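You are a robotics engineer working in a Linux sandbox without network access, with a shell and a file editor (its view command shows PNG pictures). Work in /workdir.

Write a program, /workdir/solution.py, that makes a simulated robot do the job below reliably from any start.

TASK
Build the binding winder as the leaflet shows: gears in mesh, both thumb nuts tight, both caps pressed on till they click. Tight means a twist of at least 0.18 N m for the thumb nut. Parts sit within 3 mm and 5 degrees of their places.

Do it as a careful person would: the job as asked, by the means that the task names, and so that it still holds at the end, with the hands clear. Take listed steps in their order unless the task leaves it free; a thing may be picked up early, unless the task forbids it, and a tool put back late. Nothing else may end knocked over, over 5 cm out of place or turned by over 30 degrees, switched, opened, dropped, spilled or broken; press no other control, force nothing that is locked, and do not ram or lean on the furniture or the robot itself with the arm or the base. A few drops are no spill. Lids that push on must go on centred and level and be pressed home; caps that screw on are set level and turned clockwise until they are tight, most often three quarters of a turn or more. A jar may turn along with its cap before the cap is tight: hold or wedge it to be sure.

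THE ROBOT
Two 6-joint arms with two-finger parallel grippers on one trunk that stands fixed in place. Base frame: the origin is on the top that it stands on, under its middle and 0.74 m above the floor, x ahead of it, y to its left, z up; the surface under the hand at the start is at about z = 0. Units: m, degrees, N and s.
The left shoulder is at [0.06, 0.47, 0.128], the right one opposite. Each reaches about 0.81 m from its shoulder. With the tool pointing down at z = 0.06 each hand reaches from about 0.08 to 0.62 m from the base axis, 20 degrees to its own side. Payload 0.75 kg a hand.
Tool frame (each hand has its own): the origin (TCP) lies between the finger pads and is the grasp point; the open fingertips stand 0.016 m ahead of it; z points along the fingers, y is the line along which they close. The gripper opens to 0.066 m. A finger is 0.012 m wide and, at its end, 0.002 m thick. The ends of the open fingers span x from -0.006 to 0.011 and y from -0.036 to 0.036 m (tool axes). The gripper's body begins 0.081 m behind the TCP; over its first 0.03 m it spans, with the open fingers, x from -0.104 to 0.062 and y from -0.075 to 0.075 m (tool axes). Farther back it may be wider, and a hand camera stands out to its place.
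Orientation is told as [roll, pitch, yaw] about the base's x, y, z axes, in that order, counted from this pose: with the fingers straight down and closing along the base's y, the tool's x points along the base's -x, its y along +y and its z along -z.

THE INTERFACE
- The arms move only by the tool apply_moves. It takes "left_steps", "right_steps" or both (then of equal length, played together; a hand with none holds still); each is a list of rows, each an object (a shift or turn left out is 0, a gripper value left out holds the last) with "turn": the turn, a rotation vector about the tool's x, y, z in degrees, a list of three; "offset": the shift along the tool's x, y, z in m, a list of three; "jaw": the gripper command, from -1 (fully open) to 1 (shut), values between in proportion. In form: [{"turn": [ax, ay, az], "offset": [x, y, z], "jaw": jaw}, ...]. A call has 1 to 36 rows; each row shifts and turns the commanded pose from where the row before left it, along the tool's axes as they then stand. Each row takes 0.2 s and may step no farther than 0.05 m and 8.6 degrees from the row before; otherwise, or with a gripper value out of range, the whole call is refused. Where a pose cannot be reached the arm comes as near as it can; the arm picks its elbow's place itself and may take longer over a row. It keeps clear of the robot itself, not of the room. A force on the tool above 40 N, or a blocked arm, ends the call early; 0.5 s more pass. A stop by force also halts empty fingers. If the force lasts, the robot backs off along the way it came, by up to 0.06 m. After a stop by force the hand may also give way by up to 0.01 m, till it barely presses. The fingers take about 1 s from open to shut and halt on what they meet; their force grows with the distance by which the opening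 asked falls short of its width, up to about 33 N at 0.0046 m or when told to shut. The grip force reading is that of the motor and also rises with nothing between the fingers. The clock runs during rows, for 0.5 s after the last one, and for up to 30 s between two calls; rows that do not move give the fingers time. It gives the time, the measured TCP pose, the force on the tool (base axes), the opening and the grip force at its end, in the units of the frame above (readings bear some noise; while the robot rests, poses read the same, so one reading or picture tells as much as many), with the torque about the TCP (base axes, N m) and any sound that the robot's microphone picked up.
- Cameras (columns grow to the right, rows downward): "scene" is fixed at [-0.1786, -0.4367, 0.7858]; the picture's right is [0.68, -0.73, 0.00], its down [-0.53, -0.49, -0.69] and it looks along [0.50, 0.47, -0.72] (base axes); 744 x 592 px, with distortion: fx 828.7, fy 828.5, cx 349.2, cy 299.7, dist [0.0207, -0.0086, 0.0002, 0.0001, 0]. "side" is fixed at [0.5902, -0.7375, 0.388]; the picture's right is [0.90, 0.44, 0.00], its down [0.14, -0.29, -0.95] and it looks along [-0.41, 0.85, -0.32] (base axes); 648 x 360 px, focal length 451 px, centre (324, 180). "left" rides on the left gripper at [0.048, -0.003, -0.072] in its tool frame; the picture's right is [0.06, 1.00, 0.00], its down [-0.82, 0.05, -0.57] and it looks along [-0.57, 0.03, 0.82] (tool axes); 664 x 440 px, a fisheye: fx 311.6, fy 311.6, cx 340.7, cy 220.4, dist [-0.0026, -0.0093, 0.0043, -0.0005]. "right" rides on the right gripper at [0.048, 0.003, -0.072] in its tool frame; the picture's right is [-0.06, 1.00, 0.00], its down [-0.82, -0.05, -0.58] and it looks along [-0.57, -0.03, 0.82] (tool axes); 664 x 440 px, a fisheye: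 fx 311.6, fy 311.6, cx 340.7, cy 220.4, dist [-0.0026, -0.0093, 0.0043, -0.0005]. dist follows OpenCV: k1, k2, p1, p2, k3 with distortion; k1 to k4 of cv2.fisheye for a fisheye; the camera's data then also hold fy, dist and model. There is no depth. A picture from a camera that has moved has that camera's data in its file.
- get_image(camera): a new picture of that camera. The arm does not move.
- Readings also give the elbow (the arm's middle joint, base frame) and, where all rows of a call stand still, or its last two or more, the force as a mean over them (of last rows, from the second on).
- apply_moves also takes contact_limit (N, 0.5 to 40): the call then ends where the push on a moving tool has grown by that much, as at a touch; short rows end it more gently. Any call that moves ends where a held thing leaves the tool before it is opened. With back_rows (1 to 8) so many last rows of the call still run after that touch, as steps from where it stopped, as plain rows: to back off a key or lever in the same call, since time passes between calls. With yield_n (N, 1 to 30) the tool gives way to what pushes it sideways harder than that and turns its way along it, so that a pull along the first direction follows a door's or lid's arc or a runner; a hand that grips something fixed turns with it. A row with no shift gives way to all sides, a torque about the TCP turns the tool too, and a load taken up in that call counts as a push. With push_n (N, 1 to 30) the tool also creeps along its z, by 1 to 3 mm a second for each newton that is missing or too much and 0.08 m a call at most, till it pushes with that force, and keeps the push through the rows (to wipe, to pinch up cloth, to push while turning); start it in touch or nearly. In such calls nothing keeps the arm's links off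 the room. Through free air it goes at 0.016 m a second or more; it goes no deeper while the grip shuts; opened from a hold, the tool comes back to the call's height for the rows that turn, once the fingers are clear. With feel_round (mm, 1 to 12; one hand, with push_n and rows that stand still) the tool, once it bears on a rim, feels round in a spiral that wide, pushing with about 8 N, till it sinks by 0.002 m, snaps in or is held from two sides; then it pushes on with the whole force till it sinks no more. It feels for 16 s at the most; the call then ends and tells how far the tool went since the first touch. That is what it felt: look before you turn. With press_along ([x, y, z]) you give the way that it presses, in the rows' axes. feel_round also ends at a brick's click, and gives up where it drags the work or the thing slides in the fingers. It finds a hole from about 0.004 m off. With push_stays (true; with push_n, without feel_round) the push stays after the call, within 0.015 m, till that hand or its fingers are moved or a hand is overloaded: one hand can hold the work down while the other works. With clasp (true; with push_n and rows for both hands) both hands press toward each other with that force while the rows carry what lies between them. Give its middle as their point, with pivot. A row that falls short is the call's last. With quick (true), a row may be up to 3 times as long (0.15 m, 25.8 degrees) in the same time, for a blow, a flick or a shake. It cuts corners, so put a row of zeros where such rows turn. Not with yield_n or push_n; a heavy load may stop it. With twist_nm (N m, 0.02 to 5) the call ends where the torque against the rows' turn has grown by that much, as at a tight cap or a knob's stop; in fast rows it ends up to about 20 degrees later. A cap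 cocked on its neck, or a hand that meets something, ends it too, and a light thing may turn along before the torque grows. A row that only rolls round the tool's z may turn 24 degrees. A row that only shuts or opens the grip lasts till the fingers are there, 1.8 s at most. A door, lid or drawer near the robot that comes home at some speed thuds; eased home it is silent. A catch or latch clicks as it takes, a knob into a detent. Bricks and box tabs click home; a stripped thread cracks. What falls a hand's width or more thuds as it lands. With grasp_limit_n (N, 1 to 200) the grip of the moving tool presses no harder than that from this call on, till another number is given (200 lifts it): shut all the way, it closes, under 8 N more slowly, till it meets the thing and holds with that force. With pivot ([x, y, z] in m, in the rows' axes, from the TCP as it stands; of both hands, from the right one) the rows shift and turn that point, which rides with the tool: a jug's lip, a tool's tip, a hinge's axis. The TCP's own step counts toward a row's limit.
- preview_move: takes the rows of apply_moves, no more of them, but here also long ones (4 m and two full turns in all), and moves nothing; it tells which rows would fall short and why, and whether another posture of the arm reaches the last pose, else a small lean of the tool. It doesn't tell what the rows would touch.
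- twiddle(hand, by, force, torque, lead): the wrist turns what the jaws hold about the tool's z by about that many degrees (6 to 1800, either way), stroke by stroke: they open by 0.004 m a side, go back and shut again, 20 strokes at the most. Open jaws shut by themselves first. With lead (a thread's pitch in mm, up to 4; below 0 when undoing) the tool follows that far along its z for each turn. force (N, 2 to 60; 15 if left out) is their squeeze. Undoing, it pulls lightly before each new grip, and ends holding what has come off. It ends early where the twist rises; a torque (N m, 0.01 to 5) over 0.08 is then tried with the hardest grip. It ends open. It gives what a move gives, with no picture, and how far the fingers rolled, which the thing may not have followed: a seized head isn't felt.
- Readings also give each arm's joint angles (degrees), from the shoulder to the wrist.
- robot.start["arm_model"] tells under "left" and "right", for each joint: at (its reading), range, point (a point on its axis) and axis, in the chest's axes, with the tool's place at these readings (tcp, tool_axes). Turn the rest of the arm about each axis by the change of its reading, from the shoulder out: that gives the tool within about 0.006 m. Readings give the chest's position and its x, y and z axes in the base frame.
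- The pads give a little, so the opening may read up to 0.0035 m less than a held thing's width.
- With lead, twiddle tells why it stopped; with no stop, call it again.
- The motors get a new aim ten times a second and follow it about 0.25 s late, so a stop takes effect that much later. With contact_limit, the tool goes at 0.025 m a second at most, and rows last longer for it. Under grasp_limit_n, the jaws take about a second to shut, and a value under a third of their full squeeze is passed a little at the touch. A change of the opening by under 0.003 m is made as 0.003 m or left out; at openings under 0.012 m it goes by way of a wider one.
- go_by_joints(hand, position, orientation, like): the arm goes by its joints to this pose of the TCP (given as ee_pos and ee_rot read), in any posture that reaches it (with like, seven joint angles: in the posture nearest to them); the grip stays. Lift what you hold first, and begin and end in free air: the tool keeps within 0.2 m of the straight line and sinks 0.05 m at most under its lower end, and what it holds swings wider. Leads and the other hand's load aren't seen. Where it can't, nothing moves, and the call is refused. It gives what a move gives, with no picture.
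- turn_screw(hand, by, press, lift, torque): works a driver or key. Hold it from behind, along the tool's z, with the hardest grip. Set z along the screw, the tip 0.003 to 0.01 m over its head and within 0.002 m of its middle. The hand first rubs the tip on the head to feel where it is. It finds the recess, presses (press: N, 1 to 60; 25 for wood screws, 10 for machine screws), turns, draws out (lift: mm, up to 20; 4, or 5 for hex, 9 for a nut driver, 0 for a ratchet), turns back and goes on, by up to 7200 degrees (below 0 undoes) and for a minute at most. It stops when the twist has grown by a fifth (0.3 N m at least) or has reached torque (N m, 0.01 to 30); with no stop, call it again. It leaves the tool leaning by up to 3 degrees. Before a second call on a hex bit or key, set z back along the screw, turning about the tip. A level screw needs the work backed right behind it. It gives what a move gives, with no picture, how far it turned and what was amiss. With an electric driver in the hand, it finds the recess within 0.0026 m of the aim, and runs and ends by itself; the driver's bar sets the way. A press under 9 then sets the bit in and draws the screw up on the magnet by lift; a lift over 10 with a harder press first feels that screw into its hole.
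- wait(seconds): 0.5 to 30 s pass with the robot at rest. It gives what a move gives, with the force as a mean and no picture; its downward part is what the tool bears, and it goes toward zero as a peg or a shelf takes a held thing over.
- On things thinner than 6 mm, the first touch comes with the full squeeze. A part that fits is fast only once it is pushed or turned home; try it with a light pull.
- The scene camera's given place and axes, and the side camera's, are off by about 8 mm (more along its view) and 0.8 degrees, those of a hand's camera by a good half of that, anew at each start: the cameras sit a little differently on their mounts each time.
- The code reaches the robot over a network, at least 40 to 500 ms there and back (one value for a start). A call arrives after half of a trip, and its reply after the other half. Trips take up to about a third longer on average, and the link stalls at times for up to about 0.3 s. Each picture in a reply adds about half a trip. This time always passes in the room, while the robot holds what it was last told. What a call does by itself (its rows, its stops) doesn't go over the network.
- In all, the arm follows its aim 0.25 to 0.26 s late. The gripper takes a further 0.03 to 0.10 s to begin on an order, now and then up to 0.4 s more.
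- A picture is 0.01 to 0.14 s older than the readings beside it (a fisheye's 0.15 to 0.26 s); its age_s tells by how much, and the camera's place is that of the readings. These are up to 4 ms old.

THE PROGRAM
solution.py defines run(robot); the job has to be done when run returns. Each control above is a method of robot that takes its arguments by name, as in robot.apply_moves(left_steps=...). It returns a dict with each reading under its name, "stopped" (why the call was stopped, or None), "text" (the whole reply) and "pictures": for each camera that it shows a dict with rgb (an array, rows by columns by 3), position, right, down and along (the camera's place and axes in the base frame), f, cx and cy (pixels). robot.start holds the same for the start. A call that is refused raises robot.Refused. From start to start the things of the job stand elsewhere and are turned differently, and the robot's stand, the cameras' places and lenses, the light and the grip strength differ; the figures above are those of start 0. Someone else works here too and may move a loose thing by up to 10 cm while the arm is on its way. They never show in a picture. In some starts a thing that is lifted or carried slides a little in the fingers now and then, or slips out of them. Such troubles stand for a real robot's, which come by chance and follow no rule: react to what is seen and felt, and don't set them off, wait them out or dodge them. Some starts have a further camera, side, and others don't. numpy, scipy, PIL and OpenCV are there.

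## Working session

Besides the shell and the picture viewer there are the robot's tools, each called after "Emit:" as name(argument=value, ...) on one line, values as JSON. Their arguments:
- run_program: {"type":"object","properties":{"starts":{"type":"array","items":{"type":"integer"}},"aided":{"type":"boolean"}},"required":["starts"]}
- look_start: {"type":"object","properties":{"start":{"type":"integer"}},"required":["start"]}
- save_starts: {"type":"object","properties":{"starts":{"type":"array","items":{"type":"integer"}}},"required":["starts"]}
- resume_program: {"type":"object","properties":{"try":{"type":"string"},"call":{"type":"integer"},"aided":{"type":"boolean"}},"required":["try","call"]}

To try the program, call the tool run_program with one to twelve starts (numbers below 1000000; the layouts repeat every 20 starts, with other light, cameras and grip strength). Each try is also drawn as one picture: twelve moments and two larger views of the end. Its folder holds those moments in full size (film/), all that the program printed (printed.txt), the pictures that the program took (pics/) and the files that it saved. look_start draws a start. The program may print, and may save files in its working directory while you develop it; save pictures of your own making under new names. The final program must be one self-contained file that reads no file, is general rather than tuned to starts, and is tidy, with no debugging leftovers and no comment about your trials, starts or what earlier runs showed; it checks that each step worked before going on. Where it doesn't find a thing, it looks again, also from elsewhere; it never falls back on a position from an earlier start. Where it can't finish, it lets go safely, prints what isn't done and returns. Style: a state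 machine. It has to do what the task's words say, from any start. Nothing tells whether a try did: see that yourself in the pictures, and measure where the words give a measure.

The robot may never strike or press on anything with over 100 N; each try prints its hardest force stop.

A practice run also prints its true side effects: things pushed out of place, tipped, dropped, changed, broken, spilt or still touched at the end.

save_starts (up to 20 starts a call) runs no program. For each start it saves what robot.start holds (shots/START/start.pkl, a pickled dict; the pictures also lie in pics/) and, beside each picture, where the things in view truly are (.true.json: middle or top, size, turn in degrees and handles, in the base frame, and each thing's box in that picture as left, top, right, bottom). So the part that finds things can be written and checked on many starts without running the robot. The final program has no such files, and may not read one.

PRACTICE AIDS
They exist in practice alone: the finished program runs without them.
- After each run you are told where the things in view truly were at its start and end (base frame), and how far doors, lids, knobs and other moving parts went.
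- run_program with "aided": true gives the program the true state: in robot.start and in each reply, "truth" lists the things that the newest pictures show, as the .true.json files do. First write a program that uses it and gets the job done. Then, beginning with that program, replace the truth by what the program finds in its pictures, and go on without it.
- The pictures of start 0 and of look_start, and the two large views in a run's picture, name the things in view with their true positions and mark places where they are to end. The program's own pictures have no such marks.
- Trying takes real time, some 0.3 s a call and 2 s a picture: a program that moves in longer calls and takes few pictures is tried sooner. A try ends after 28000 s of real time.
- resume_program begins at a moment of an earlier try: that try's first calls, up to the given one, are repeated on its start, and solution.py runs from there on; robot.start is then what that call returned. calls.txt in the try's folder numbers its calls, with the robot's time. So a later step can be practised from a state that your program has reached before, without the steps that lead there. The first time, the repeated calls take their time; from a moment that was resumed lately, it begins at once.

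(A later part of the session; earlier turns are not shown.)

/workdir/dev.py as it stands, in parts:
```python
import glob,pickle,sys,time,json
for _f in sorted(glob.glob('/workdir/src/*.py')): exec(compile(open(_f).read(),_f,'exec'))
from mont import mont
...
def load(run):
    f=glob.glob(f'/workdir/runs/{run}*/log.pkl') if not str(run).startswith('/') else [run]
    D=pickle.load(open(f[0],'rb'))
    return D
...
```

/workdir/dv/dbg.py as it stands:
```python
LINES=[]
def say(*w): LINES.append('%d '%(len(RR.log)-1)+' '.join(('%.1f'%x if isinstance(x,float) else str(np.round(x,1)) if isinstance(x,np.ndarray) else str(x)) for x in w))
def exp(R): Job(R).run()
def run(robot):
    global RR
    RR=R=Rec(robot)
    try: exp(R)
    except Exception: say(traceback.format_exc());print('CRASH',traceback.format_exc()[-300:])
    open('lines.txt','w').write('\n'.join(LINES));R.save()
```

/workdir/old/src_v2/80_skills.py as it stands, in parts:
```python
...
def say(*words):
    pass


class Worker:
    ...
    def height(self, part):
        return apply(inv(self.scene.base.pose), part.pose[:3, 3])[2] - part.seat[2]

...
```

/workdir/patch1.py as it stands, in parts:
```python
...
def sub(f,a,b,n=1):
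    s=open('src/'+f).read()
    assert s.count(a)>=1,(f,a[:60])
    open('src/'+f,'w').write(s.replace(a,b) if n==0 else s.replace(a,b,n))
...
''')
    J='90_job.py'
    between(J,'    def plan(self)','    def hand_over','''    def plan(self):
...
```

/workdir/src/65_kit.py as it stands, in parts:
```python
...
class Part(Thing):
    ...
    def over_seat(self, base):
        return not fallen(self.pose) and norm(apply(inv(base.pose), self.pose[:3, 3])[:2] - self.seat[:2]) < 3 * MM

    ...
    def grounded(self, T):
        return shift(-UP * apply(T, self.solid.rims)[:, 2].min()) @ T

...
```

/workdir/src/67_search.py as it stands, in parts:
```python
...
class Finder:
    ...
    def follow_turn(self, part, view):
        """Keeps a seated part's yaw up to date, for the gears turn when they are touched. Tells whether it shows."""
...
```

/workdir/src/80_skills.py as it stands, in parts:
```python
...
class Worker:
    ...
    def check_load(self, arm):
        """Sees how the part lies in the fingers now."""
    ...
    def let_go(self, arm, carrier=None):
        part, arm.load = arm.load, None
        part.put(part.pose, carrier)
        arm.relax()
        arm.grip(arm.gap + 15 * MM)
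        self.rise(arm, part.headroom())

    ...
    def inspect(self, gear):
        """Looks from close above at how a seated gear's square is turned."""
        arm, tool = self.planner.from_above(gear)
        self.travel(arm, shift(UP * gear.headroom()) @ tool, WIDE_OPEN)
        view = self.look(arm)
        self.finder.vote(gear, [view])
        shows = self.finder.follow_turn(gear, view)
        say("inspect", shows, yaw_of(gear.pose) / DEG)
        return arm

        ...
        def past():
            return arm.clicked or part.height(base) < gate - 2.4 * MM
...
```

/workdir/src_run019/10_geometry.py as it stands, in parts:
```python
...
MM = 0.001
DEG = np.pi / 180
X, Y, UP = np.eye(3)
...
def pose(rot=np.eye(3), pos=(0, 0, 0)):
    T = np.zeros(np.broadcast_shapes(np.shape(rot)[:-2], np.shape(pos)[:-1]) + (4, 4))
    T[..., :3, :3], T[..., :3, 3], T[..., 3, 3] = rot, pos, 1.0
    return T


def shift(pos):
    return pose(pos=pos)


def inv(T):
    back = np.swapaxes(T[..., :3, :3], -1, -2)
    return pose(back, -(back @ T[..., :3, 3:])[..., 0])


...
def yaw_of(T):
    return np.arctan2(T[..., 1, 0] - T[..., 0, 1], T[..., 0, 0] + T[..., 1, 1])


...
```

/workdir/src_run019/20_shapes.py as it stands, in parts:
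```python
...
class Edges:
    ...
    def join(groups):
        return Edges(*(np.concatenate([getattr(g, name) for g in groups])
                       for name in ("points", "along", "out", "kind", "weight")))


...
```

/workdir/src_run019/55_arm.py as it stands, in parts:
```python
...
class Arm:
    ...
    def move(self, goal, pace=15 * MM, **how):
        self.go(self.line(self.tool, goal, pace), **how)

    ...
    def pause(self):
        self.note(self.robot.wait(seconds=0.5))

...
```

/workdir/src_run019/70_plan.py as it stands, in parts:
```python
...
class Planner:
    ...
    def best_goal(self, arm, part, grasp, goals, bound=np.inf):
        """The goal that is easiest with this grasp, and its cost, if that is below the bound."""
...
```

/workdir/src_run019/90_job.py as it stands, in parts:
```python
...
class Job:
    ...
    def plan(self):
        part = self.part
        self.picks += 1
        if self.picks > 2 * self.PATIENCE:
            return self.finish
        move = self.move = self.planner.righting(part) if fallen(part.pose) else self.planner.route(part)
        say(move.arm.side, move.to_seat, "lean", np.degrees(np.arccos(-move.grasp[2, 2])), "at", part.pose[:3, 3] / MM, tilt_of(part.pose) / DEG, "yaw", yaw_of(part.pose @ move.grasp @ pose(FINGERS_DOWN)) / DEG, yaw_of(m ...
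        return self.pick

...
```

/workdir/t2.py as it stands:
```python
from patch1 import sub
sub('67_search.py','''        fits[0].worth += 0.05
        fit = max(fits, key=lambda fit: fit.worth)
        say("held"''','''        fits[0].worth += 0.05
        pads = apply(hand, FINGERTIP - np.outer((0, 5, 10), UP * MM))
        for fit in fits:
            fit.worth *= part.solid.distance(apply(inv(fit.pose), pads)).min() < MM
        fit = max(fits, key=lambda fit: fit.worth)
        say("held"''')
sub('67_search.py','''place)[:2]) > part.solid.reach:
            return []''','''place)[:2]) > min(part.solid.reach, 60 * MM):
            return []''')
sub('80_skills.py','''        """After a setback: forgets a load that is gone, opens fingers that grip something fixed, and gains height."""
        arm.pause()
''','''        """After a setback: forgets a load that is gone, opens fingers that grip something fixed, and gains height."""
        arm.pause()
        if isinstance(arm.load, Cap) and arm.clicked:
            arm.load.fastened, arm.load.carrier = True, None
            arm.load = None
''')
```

```bash
cd /workdir; python3 - <<'EOF'
s=open('t2.py').read()
s=s.replace('''            arm.load.fastened, arm.load.carrier = True, None
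            arm.load = None
''','''            arm.load.fastened = True
            self.let_go(arm, self.scene.base)
''').replace('''        """After a setback: forgets a load that is gone, opens fingers that grip something fixed, and gains height."""
        arm.pause()
        if isinstance''','''        """After a setback: forgets a load that is gone, lets go of whatever is fixed, and gains height."""
        arm.pause()
        if isinstance''')
s+='''
sub('80_skills.py',"""        self.check_load(arm)
        arm.clicked = False
""","""        self.check_load(arm)
""")
sub('80_skills.py',"""        arm.load = part
""","""        arm.load, arm.clicked = part, False
""")
sub('80_skills.py',"""            return arm.clicked or part.height(base) < gate - 2.4 * MM
""","""            return arm.clicked or part.height(base) < gate - 2.4 * MM and part.over_seat(base)
""")
sub('80_skills.py',""""PASS" if past() and part.over_seat(base) else "MISS")
        return past() and part.over_seat(base)
""",""""PASS" if past() else "MISS")
        return past()
""")
sub('70_plan.py',"""A free place where the arm can put down what it holds: upright, or else as it is held.""","""A free place where the arm can put down what it holds: upright, else as it is held, else from a little above.""")
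sub('70_plan.py',"""        for lie, spot in itertools.product((np.eye(4), part.grounded(pose(part.pose[:3, :3]))), spots):
            goal = self.best_goal(arm, part, inv(part.local), spot @ lie, 8)[0]
""","""        lies = np.eye(4), part.grounded(pose(part.pose[:3, :3]))
        for rise, lie, spot in itertools.product((0, 6 * MM, 12 * MM), lies, spots):
            goal = self.best_goal(arm, part, inv(part.local), spot @ shift(UP * rise) @ lie, 8 + rise / MM)[0]
""")
'''
exec(s)
EOF
sed -n 165,215p src/80_skills.py; cp dv/mock.py t.py; time python3 t.py "range(20)" 2>&1 | tail -24 | cut -c1-200
```

```text
        part = arm.load
        self.lower(arm, self.above_seat(part, gate + 5 * MM), 4)
        arm.move(self.above_seat(part, gate + 3 * MM, offset) @ inv(part.local), pace=2 * MM, free=False)
        say("meshing", self.seat_error(part))

    def slips_over(self, arm, gate, offset):
        """Sinks the part and, unless it has strayed, leans on it lightly; tells whether it has gone past the gate."""
        part, base = arm.load, self.scene.base
        foot = part.local[:3, 3]

        def past():
            return arm.clicked or part.height(base) < gate - 2.4 * MM and part.over_seat(base)
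        arm.sink(foot, part.height(base) - gate + 3 * MM, free=False)
        for force in (3, 6):
            astray = norm((part.pose - self.above_seat(part, gate, offset))[:2, 3]) > 1.1 * MM
            if past() or astray and part.height(base) > gate - 0.8 * MM:
                break
            say("  bear", self.seat_error(part)[3:])
            arm.bear(foot, force)
        say("gate", gate / MM, self.seat_error(part), "PASS" if past() else "MISS")
        return past()

    def mount(self, arm):
        """Brings the load to its seat, or as far down as it goes without being screwed."""
        part, base = arm.load, self.scene.base
        seat = self.planner.best_goal(arm, part, inv(part.local), part.seats(base))[0]
        if seat is None:
            raise Trouble(f"the {part.name} cannot be fitted with this grasp")
        self.travel(arm, shift(UP * (part.gates[0] + 18 * MM)) @ seat @ inv(part.local))
        self.check_load(arm)
        for number, gate in enumerate(part.gates):
            for offset in part.offsets(number):
                (self.aim_at_teeth if number else self.aim_at_pin)(arm, gate, offset)
                if self.slips_over(arm, gate, offset):
                    break
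            else:
                raise Trouble(f"the {part.name} does not slip onto its place")
        self.lower(arm, self.above_seat(part, part.rest), part.push)
        say("seated", self.seat_error(part), arm.clicked)
        if isinstance(part, Crank):
            self.point_crank(arm)
        part.fastened = arm.clicked and isinstance(part, Cap)
        if not part.fastened:
            arm.relax()
            self.finder.follow_held(part, self.look(arm))
            if not part.over_seat(base) or part.height(base) > max(part.rest, 0) + 3.5 * MM:
                raise Trouble(f"the {part.name} does not go down")

    def point_crank(self, arm):
        """Turns the seated crank, and the gears with it, to point as in the leaflet."""
        crank = arm.load
The winder is built.
8 r0 l15 l0 l10 r0 l0 l0 r0 l15 l0 clock 749 calls 372 cpu 4
The winder is built.
9 r15 l0 l15 l10 r0 l0 l0 r0 l0 l0 clock 766 calls 374 cpu 4
The winder is built.
10 l15 l0 l0 l0 r0 l0 l0 r15 r15 l0 clock 753 calls 374 cpu 4
The winder is built.
11 r0 l15 l0 l10 r0 l0 l0 r0 r0 l0 clock 752 calls 372 cpu 4
The winder is built.
12 l15 l15 l15 l10 r0 l0 l0 r0 r0 l0 clock 759 calls 374 cpu 4
The winder is built.
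13 r0 l15 l0 l10 r0 l0 l0 r0 r0 l0 clock 744 calls 373 cpu 4
The winder is built.
14 r0 l15 l0 l10 r0 l0 l0 r0 r0 l0 clock 762 calls 373 cpu 4
The winder is built.
15 r0 l0 l15 l10 r15 l0 l0 r0 r0 l0 clock 761 calls 372 cpu 4
The winder is built.
16 r0 l15 l15 l10 r0 l0 l0 r0 r0 l0 clock 746 calls 371 cpu 4
The winder is built.
17 r15 l15 l0 l10 r0 l0 l0 r0 r0 l0 clock 754 calls 373 cpu 4
The winder is built.
18 l15 l15 l0 l10 r0 l0 l0 r0 r0 l0 clock 752 calls 370 cpu 4
The winder is built.
19 r0 l15 l0 l10 l15 l0 l0 r0 r0 l0 clock 755 calls 371 cpu 4
real	1m23.490s
user	1m23.183s
sys	0m0.238s
```

```bash
cd /workdir; cat > t2.py <<'EOF'
from patch1 import sub
sub('80_skills.py',"""            return arm.clicked or part.height(base) < gate - 2.4 * MM and part.over_seat(base)
""","""            return arm.clicked or part.height(base) < gate - 2.4 * MM
""")
sub('80_skills.py',""""PASS" if past() else "MISS")
        return past()
""",""""PASS" if past() and part.over_seat(base) else "MISS")
        return arm.clicked or past() and part.over_seat(base)
""")
sub('80_skills.py',"""        shows = self.finder.follow_turn(gear, view)
        say("inspect", shows, yaw_of(gear.pose) / DEG)
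""","""        self.finder.follow_turn(gear, view)
        say("inspect", yaw_of(gear.pose) / DEG)
""")
sub('90_job.py',"""        move = self.move = self.planner""","""        self.move = self.planner""")
sub('90_job.py',"""        say(move.arm.side,""","""        move = self.move; say(move.arm.side,""")
EOF
python3 t2.py; cat build.sh; cat > final.py <<'EOF'
"writes the program without its debugging lines to the file given"
import glob,sys,re
s=''.join(open(f).read() for f in sorted(glob.glob('/workdir/src/*.py')))
s='\n'.join(l for l in s.split('\n') if 'say(' not in l)
s=re.sub(r'\n{4,}','\n\n\n',s)
s=re.sub(r'\n{3,}(?= )','\n\n',s)
s=re.sub(r'(?<!\n)\n{1,2}(# -{60,})',r'\n\n\n\1',s)
open(sys.argv[1],'w').write(s.rstrip()+'\n')
EOF
python3 final.py fin.py; python3 -m py_compile fin.py; wc fin.py; awk 'length>125' fin.py | wc -l; python3 -m pyflakes fin.py 2>&1 | head; sed -n 1,30p fin.py; cat src/50_kinematics.py
```

```text
#!/bin/bash
# usage: build.sh [extra dev files...]
cd /workdir; cat src/*.py "$@" > solution.py; python3 -m py_compile solution.py && wc -l solution.py
  2279  13306 111116 fin.py
2
python3.13: No module named pyflakes
import itertools
import typing

import cv2
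import numpy as np
from scipy.spatial.transform import Rotation

MM = 0.001
DEG = np.pi / 180
X, Y, UP = np.eye(3)
FINGERS_DOWN = np.diag([-1.0, 1.0, -1.0])


class Trouble(Exception):
    """A step did not work; the job looks at the state of things and goes on from there."""


class Stopped(Trouble):
    """The robot ended a move early."""


# ---------------------------------------------------------------- geometry
# Poses are 4 x 4 matrices. Most of these helpers also take stacks of them.

def pose(rot=np.eye(3), pos=(0, 0, 0)):
    T = np.zeros(np.broadcast_shapes(np.shape(rot)[:-2], np.shape(pos)[:-1]) + (4, 4))
    T[..., :3, :3], T[..., :3, 3], T[..., 3, 3] = rot, pos, 1.0
    return T



# ---------------------------------------------------------------- kinematics

class Chain:
    """One arm's geometry: waist, shoulder, elbow and three wrist joints whose axes meet."""
    USED = [0, 1, 3, 4, 5, 6]

    def __init__(self, model, chest):
        self.at = np.radians(model["at"])[self.USED]
        self.range = np.radians(model["range"])[self.USED]
        self.points = apply(chest, np.array(model["point"])[self.USED])
        self.axes = unit(np.array(model["axis"])[self.USED]) @ chest[:3, :3].T
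        self.tool = chest @ frame(model["tool_axes"], model["tcp"])
        self.wrist = apply(inv(self.tool), self.points[4])

    def joint(self, index, change):
        rot = turn(change[..., None] * self.axes[index])
        return pose(rot, self.points[index] - rot @ self.points[index])

    def links(self, q):
        """How each link has moved from where the model has it."""
        moves = [self.joint(index, q[..., index] - self.at[index]) for index in range(6)]
        return list(itertools.accumulate(moves, np.matmul))

    def forward(self, q):
        return self.links(q)[5] @ self.tool

    def inverse(self, T):
        """The joint angles for a tool pose, elbow up; not numbers where it is out of reach."""
        axes, shoulder, elbow, wrist = self.axes, *self.points[[1, 2, 4]]
        goal = apply(T, self.wrist) - shoulder
        waist = angle_about(axes[0], wrist - shoulder, goal)
        goal = (turn(-waist[..., None] * axes[0]) @ goal[..., None])[..., 0]
        upper, fore = elbow - shoulder, wrist - elbow
        bend = angle_about(axes[2], upper, fore)
        cosine = (dot(goal, goal) - upper @ upper - fore @ fore) / (2 * norm(upper) * norm(fore))
        fold = np.sign(bend) * np.arccos(np.clip(cosine, -1, 1)) - bend
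        lift = angle_about(axes[1], upper + turn(fold[..., None] * axes[2]) @ fore, goal)
        arm = self.joint(0, waist) @ self.joint(1, lift) @ self.joint(2, fold)
        rest = (inv(arm) @ T @ inv(self.tool))[..., :3, :3]
        pointing = rest @ axes[5]
        crook = angle_about(axes[4], axes[3], axes[5])
        pitch = np.sign(crook) * np.arccos(np.clip(pointing @ axes[3], -1, 1)) - crook
        twist = angle_about(axes[3], turn(pitch[..., None] * axes[4]) @ axes[5], pointing)
        rest = inv(self.joint(3, twist) @ self.joint(4, pitch))[..., :3, :3] @ rest
        roll = angle_about(axes[5], axes[4], rest @ axes[4])
        q = wrap(self.at + np.stack([waist, lift, fold, twist, pitch, roll], -1))
        return np.where(np.abs(cosine[..., None]) < 1, q, np.nan)

    def room(self, q):
        """The least angle between any joint and the end of its range."""
        return np.nan_to_num(np.minimum(q - self.range[:, 0], self.range[:, 1] - q).min(-1), nan=-1.0)


class Calibration:
    """Where the hand truly is for given joint readings, learnt from what its camera sees.

    The unknowns are the joints' offsets, the place of the arm's foot and that of the hand on its flange."""
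    NOISE = spreads(0.12, 0.35)

    def __init__(self, chain):
        self.chain = chain
        self.x = np.zeros(18)
        self.prior = np.diag(np.r_[np.full(6, 3 * DEG), spreads((0.5, 0.5, 6), (30, 30, 3)), spreads(0.5, 2)] ** -2.0)
        self.information = self.prior
        self.sightings = []
        self.local = np.eye(4)

    def model(self, q, x):
        return nudge(x[..., 6:12]) @ self.chain.forward(q + x[..., :6]) @ nudge(x[..., 12:])

    def tool(self, q):
        return self.model(q, self.x) @ self.local

    def joints(self, T):
        flange = inv(nudge(self.x[6:12])) @ T @ inv(nudge(self.x[12:]) @ self.local)
        return self.chain.inverse(flange) - self.x[:6]

    def slopes(self, q):
        varied = self.model(q[..., None, :], self.x + 1e-5 * np.eye(18))
        return np.swapaxes(nudge_of(inv(self.model(q, self.x))[..., None, :, :] @ varied), -1, -2) / 1e-5

    def doubt(self, q):
        """The covariance of the tool's pose, in its own frame."""
        slopes = self.slopes(q)
        return slopes @ np.linalg.solve(self.information, slopes.T) + np.diag((2 * self.NOISE) ** 2)

    def learn(self, q, tool, covariance):
        weight = np.linalg.inv(covariance + np.diag(self.NOISE ** 2))
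        self.sightings = self.sightings[:8] + self.sightings[8:][-30:] + [(q, tool, weight)]
        self.solve()

    def solve(self):
        q, tools, weights = map(np.array, zip(*self.sightings))
        trust = np.ones(len(q))
        for sweep in range(5):
            misses, slopes = nudge_of(inv(self.model(q, self.x)) @ tools), self.slopes(q)
            if sweep > 1:
                trust = 1 / (1 + np.einsum("ni,nij,nj->n", misses, weights, misses) / 15)
            pulls = np.swapaxes(slopes, 1, 2) @ weights * trust[:, None, None]
            self.information = self.prior + (pulls @ slopes).sum(0)
            push = np.einsum("nij,nj->i", pulls, misses) - self.prior @ self.x
            self.x = self.x + np.linalg.solve(self.information, push)

    def pin(self, q, tool):
        """Makes the model agree exactly with the newest sighting."""
        self.local = inv(self.model(q, self.x)) @ tool

    def rebase(self, change):
        self.sightings = [(q, change @ tool, weight) for q, tool, weight in self.sightings]
        self.x[6:12] = nudge_of(change @ nudge(self.x[6:12]))
        self.solve()
        self.local = np.eye(4)
```

```bash
cd /workdir; ./build.sh dv/rec.py dv/dbg.py
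```

```text
2349 solution.py
```

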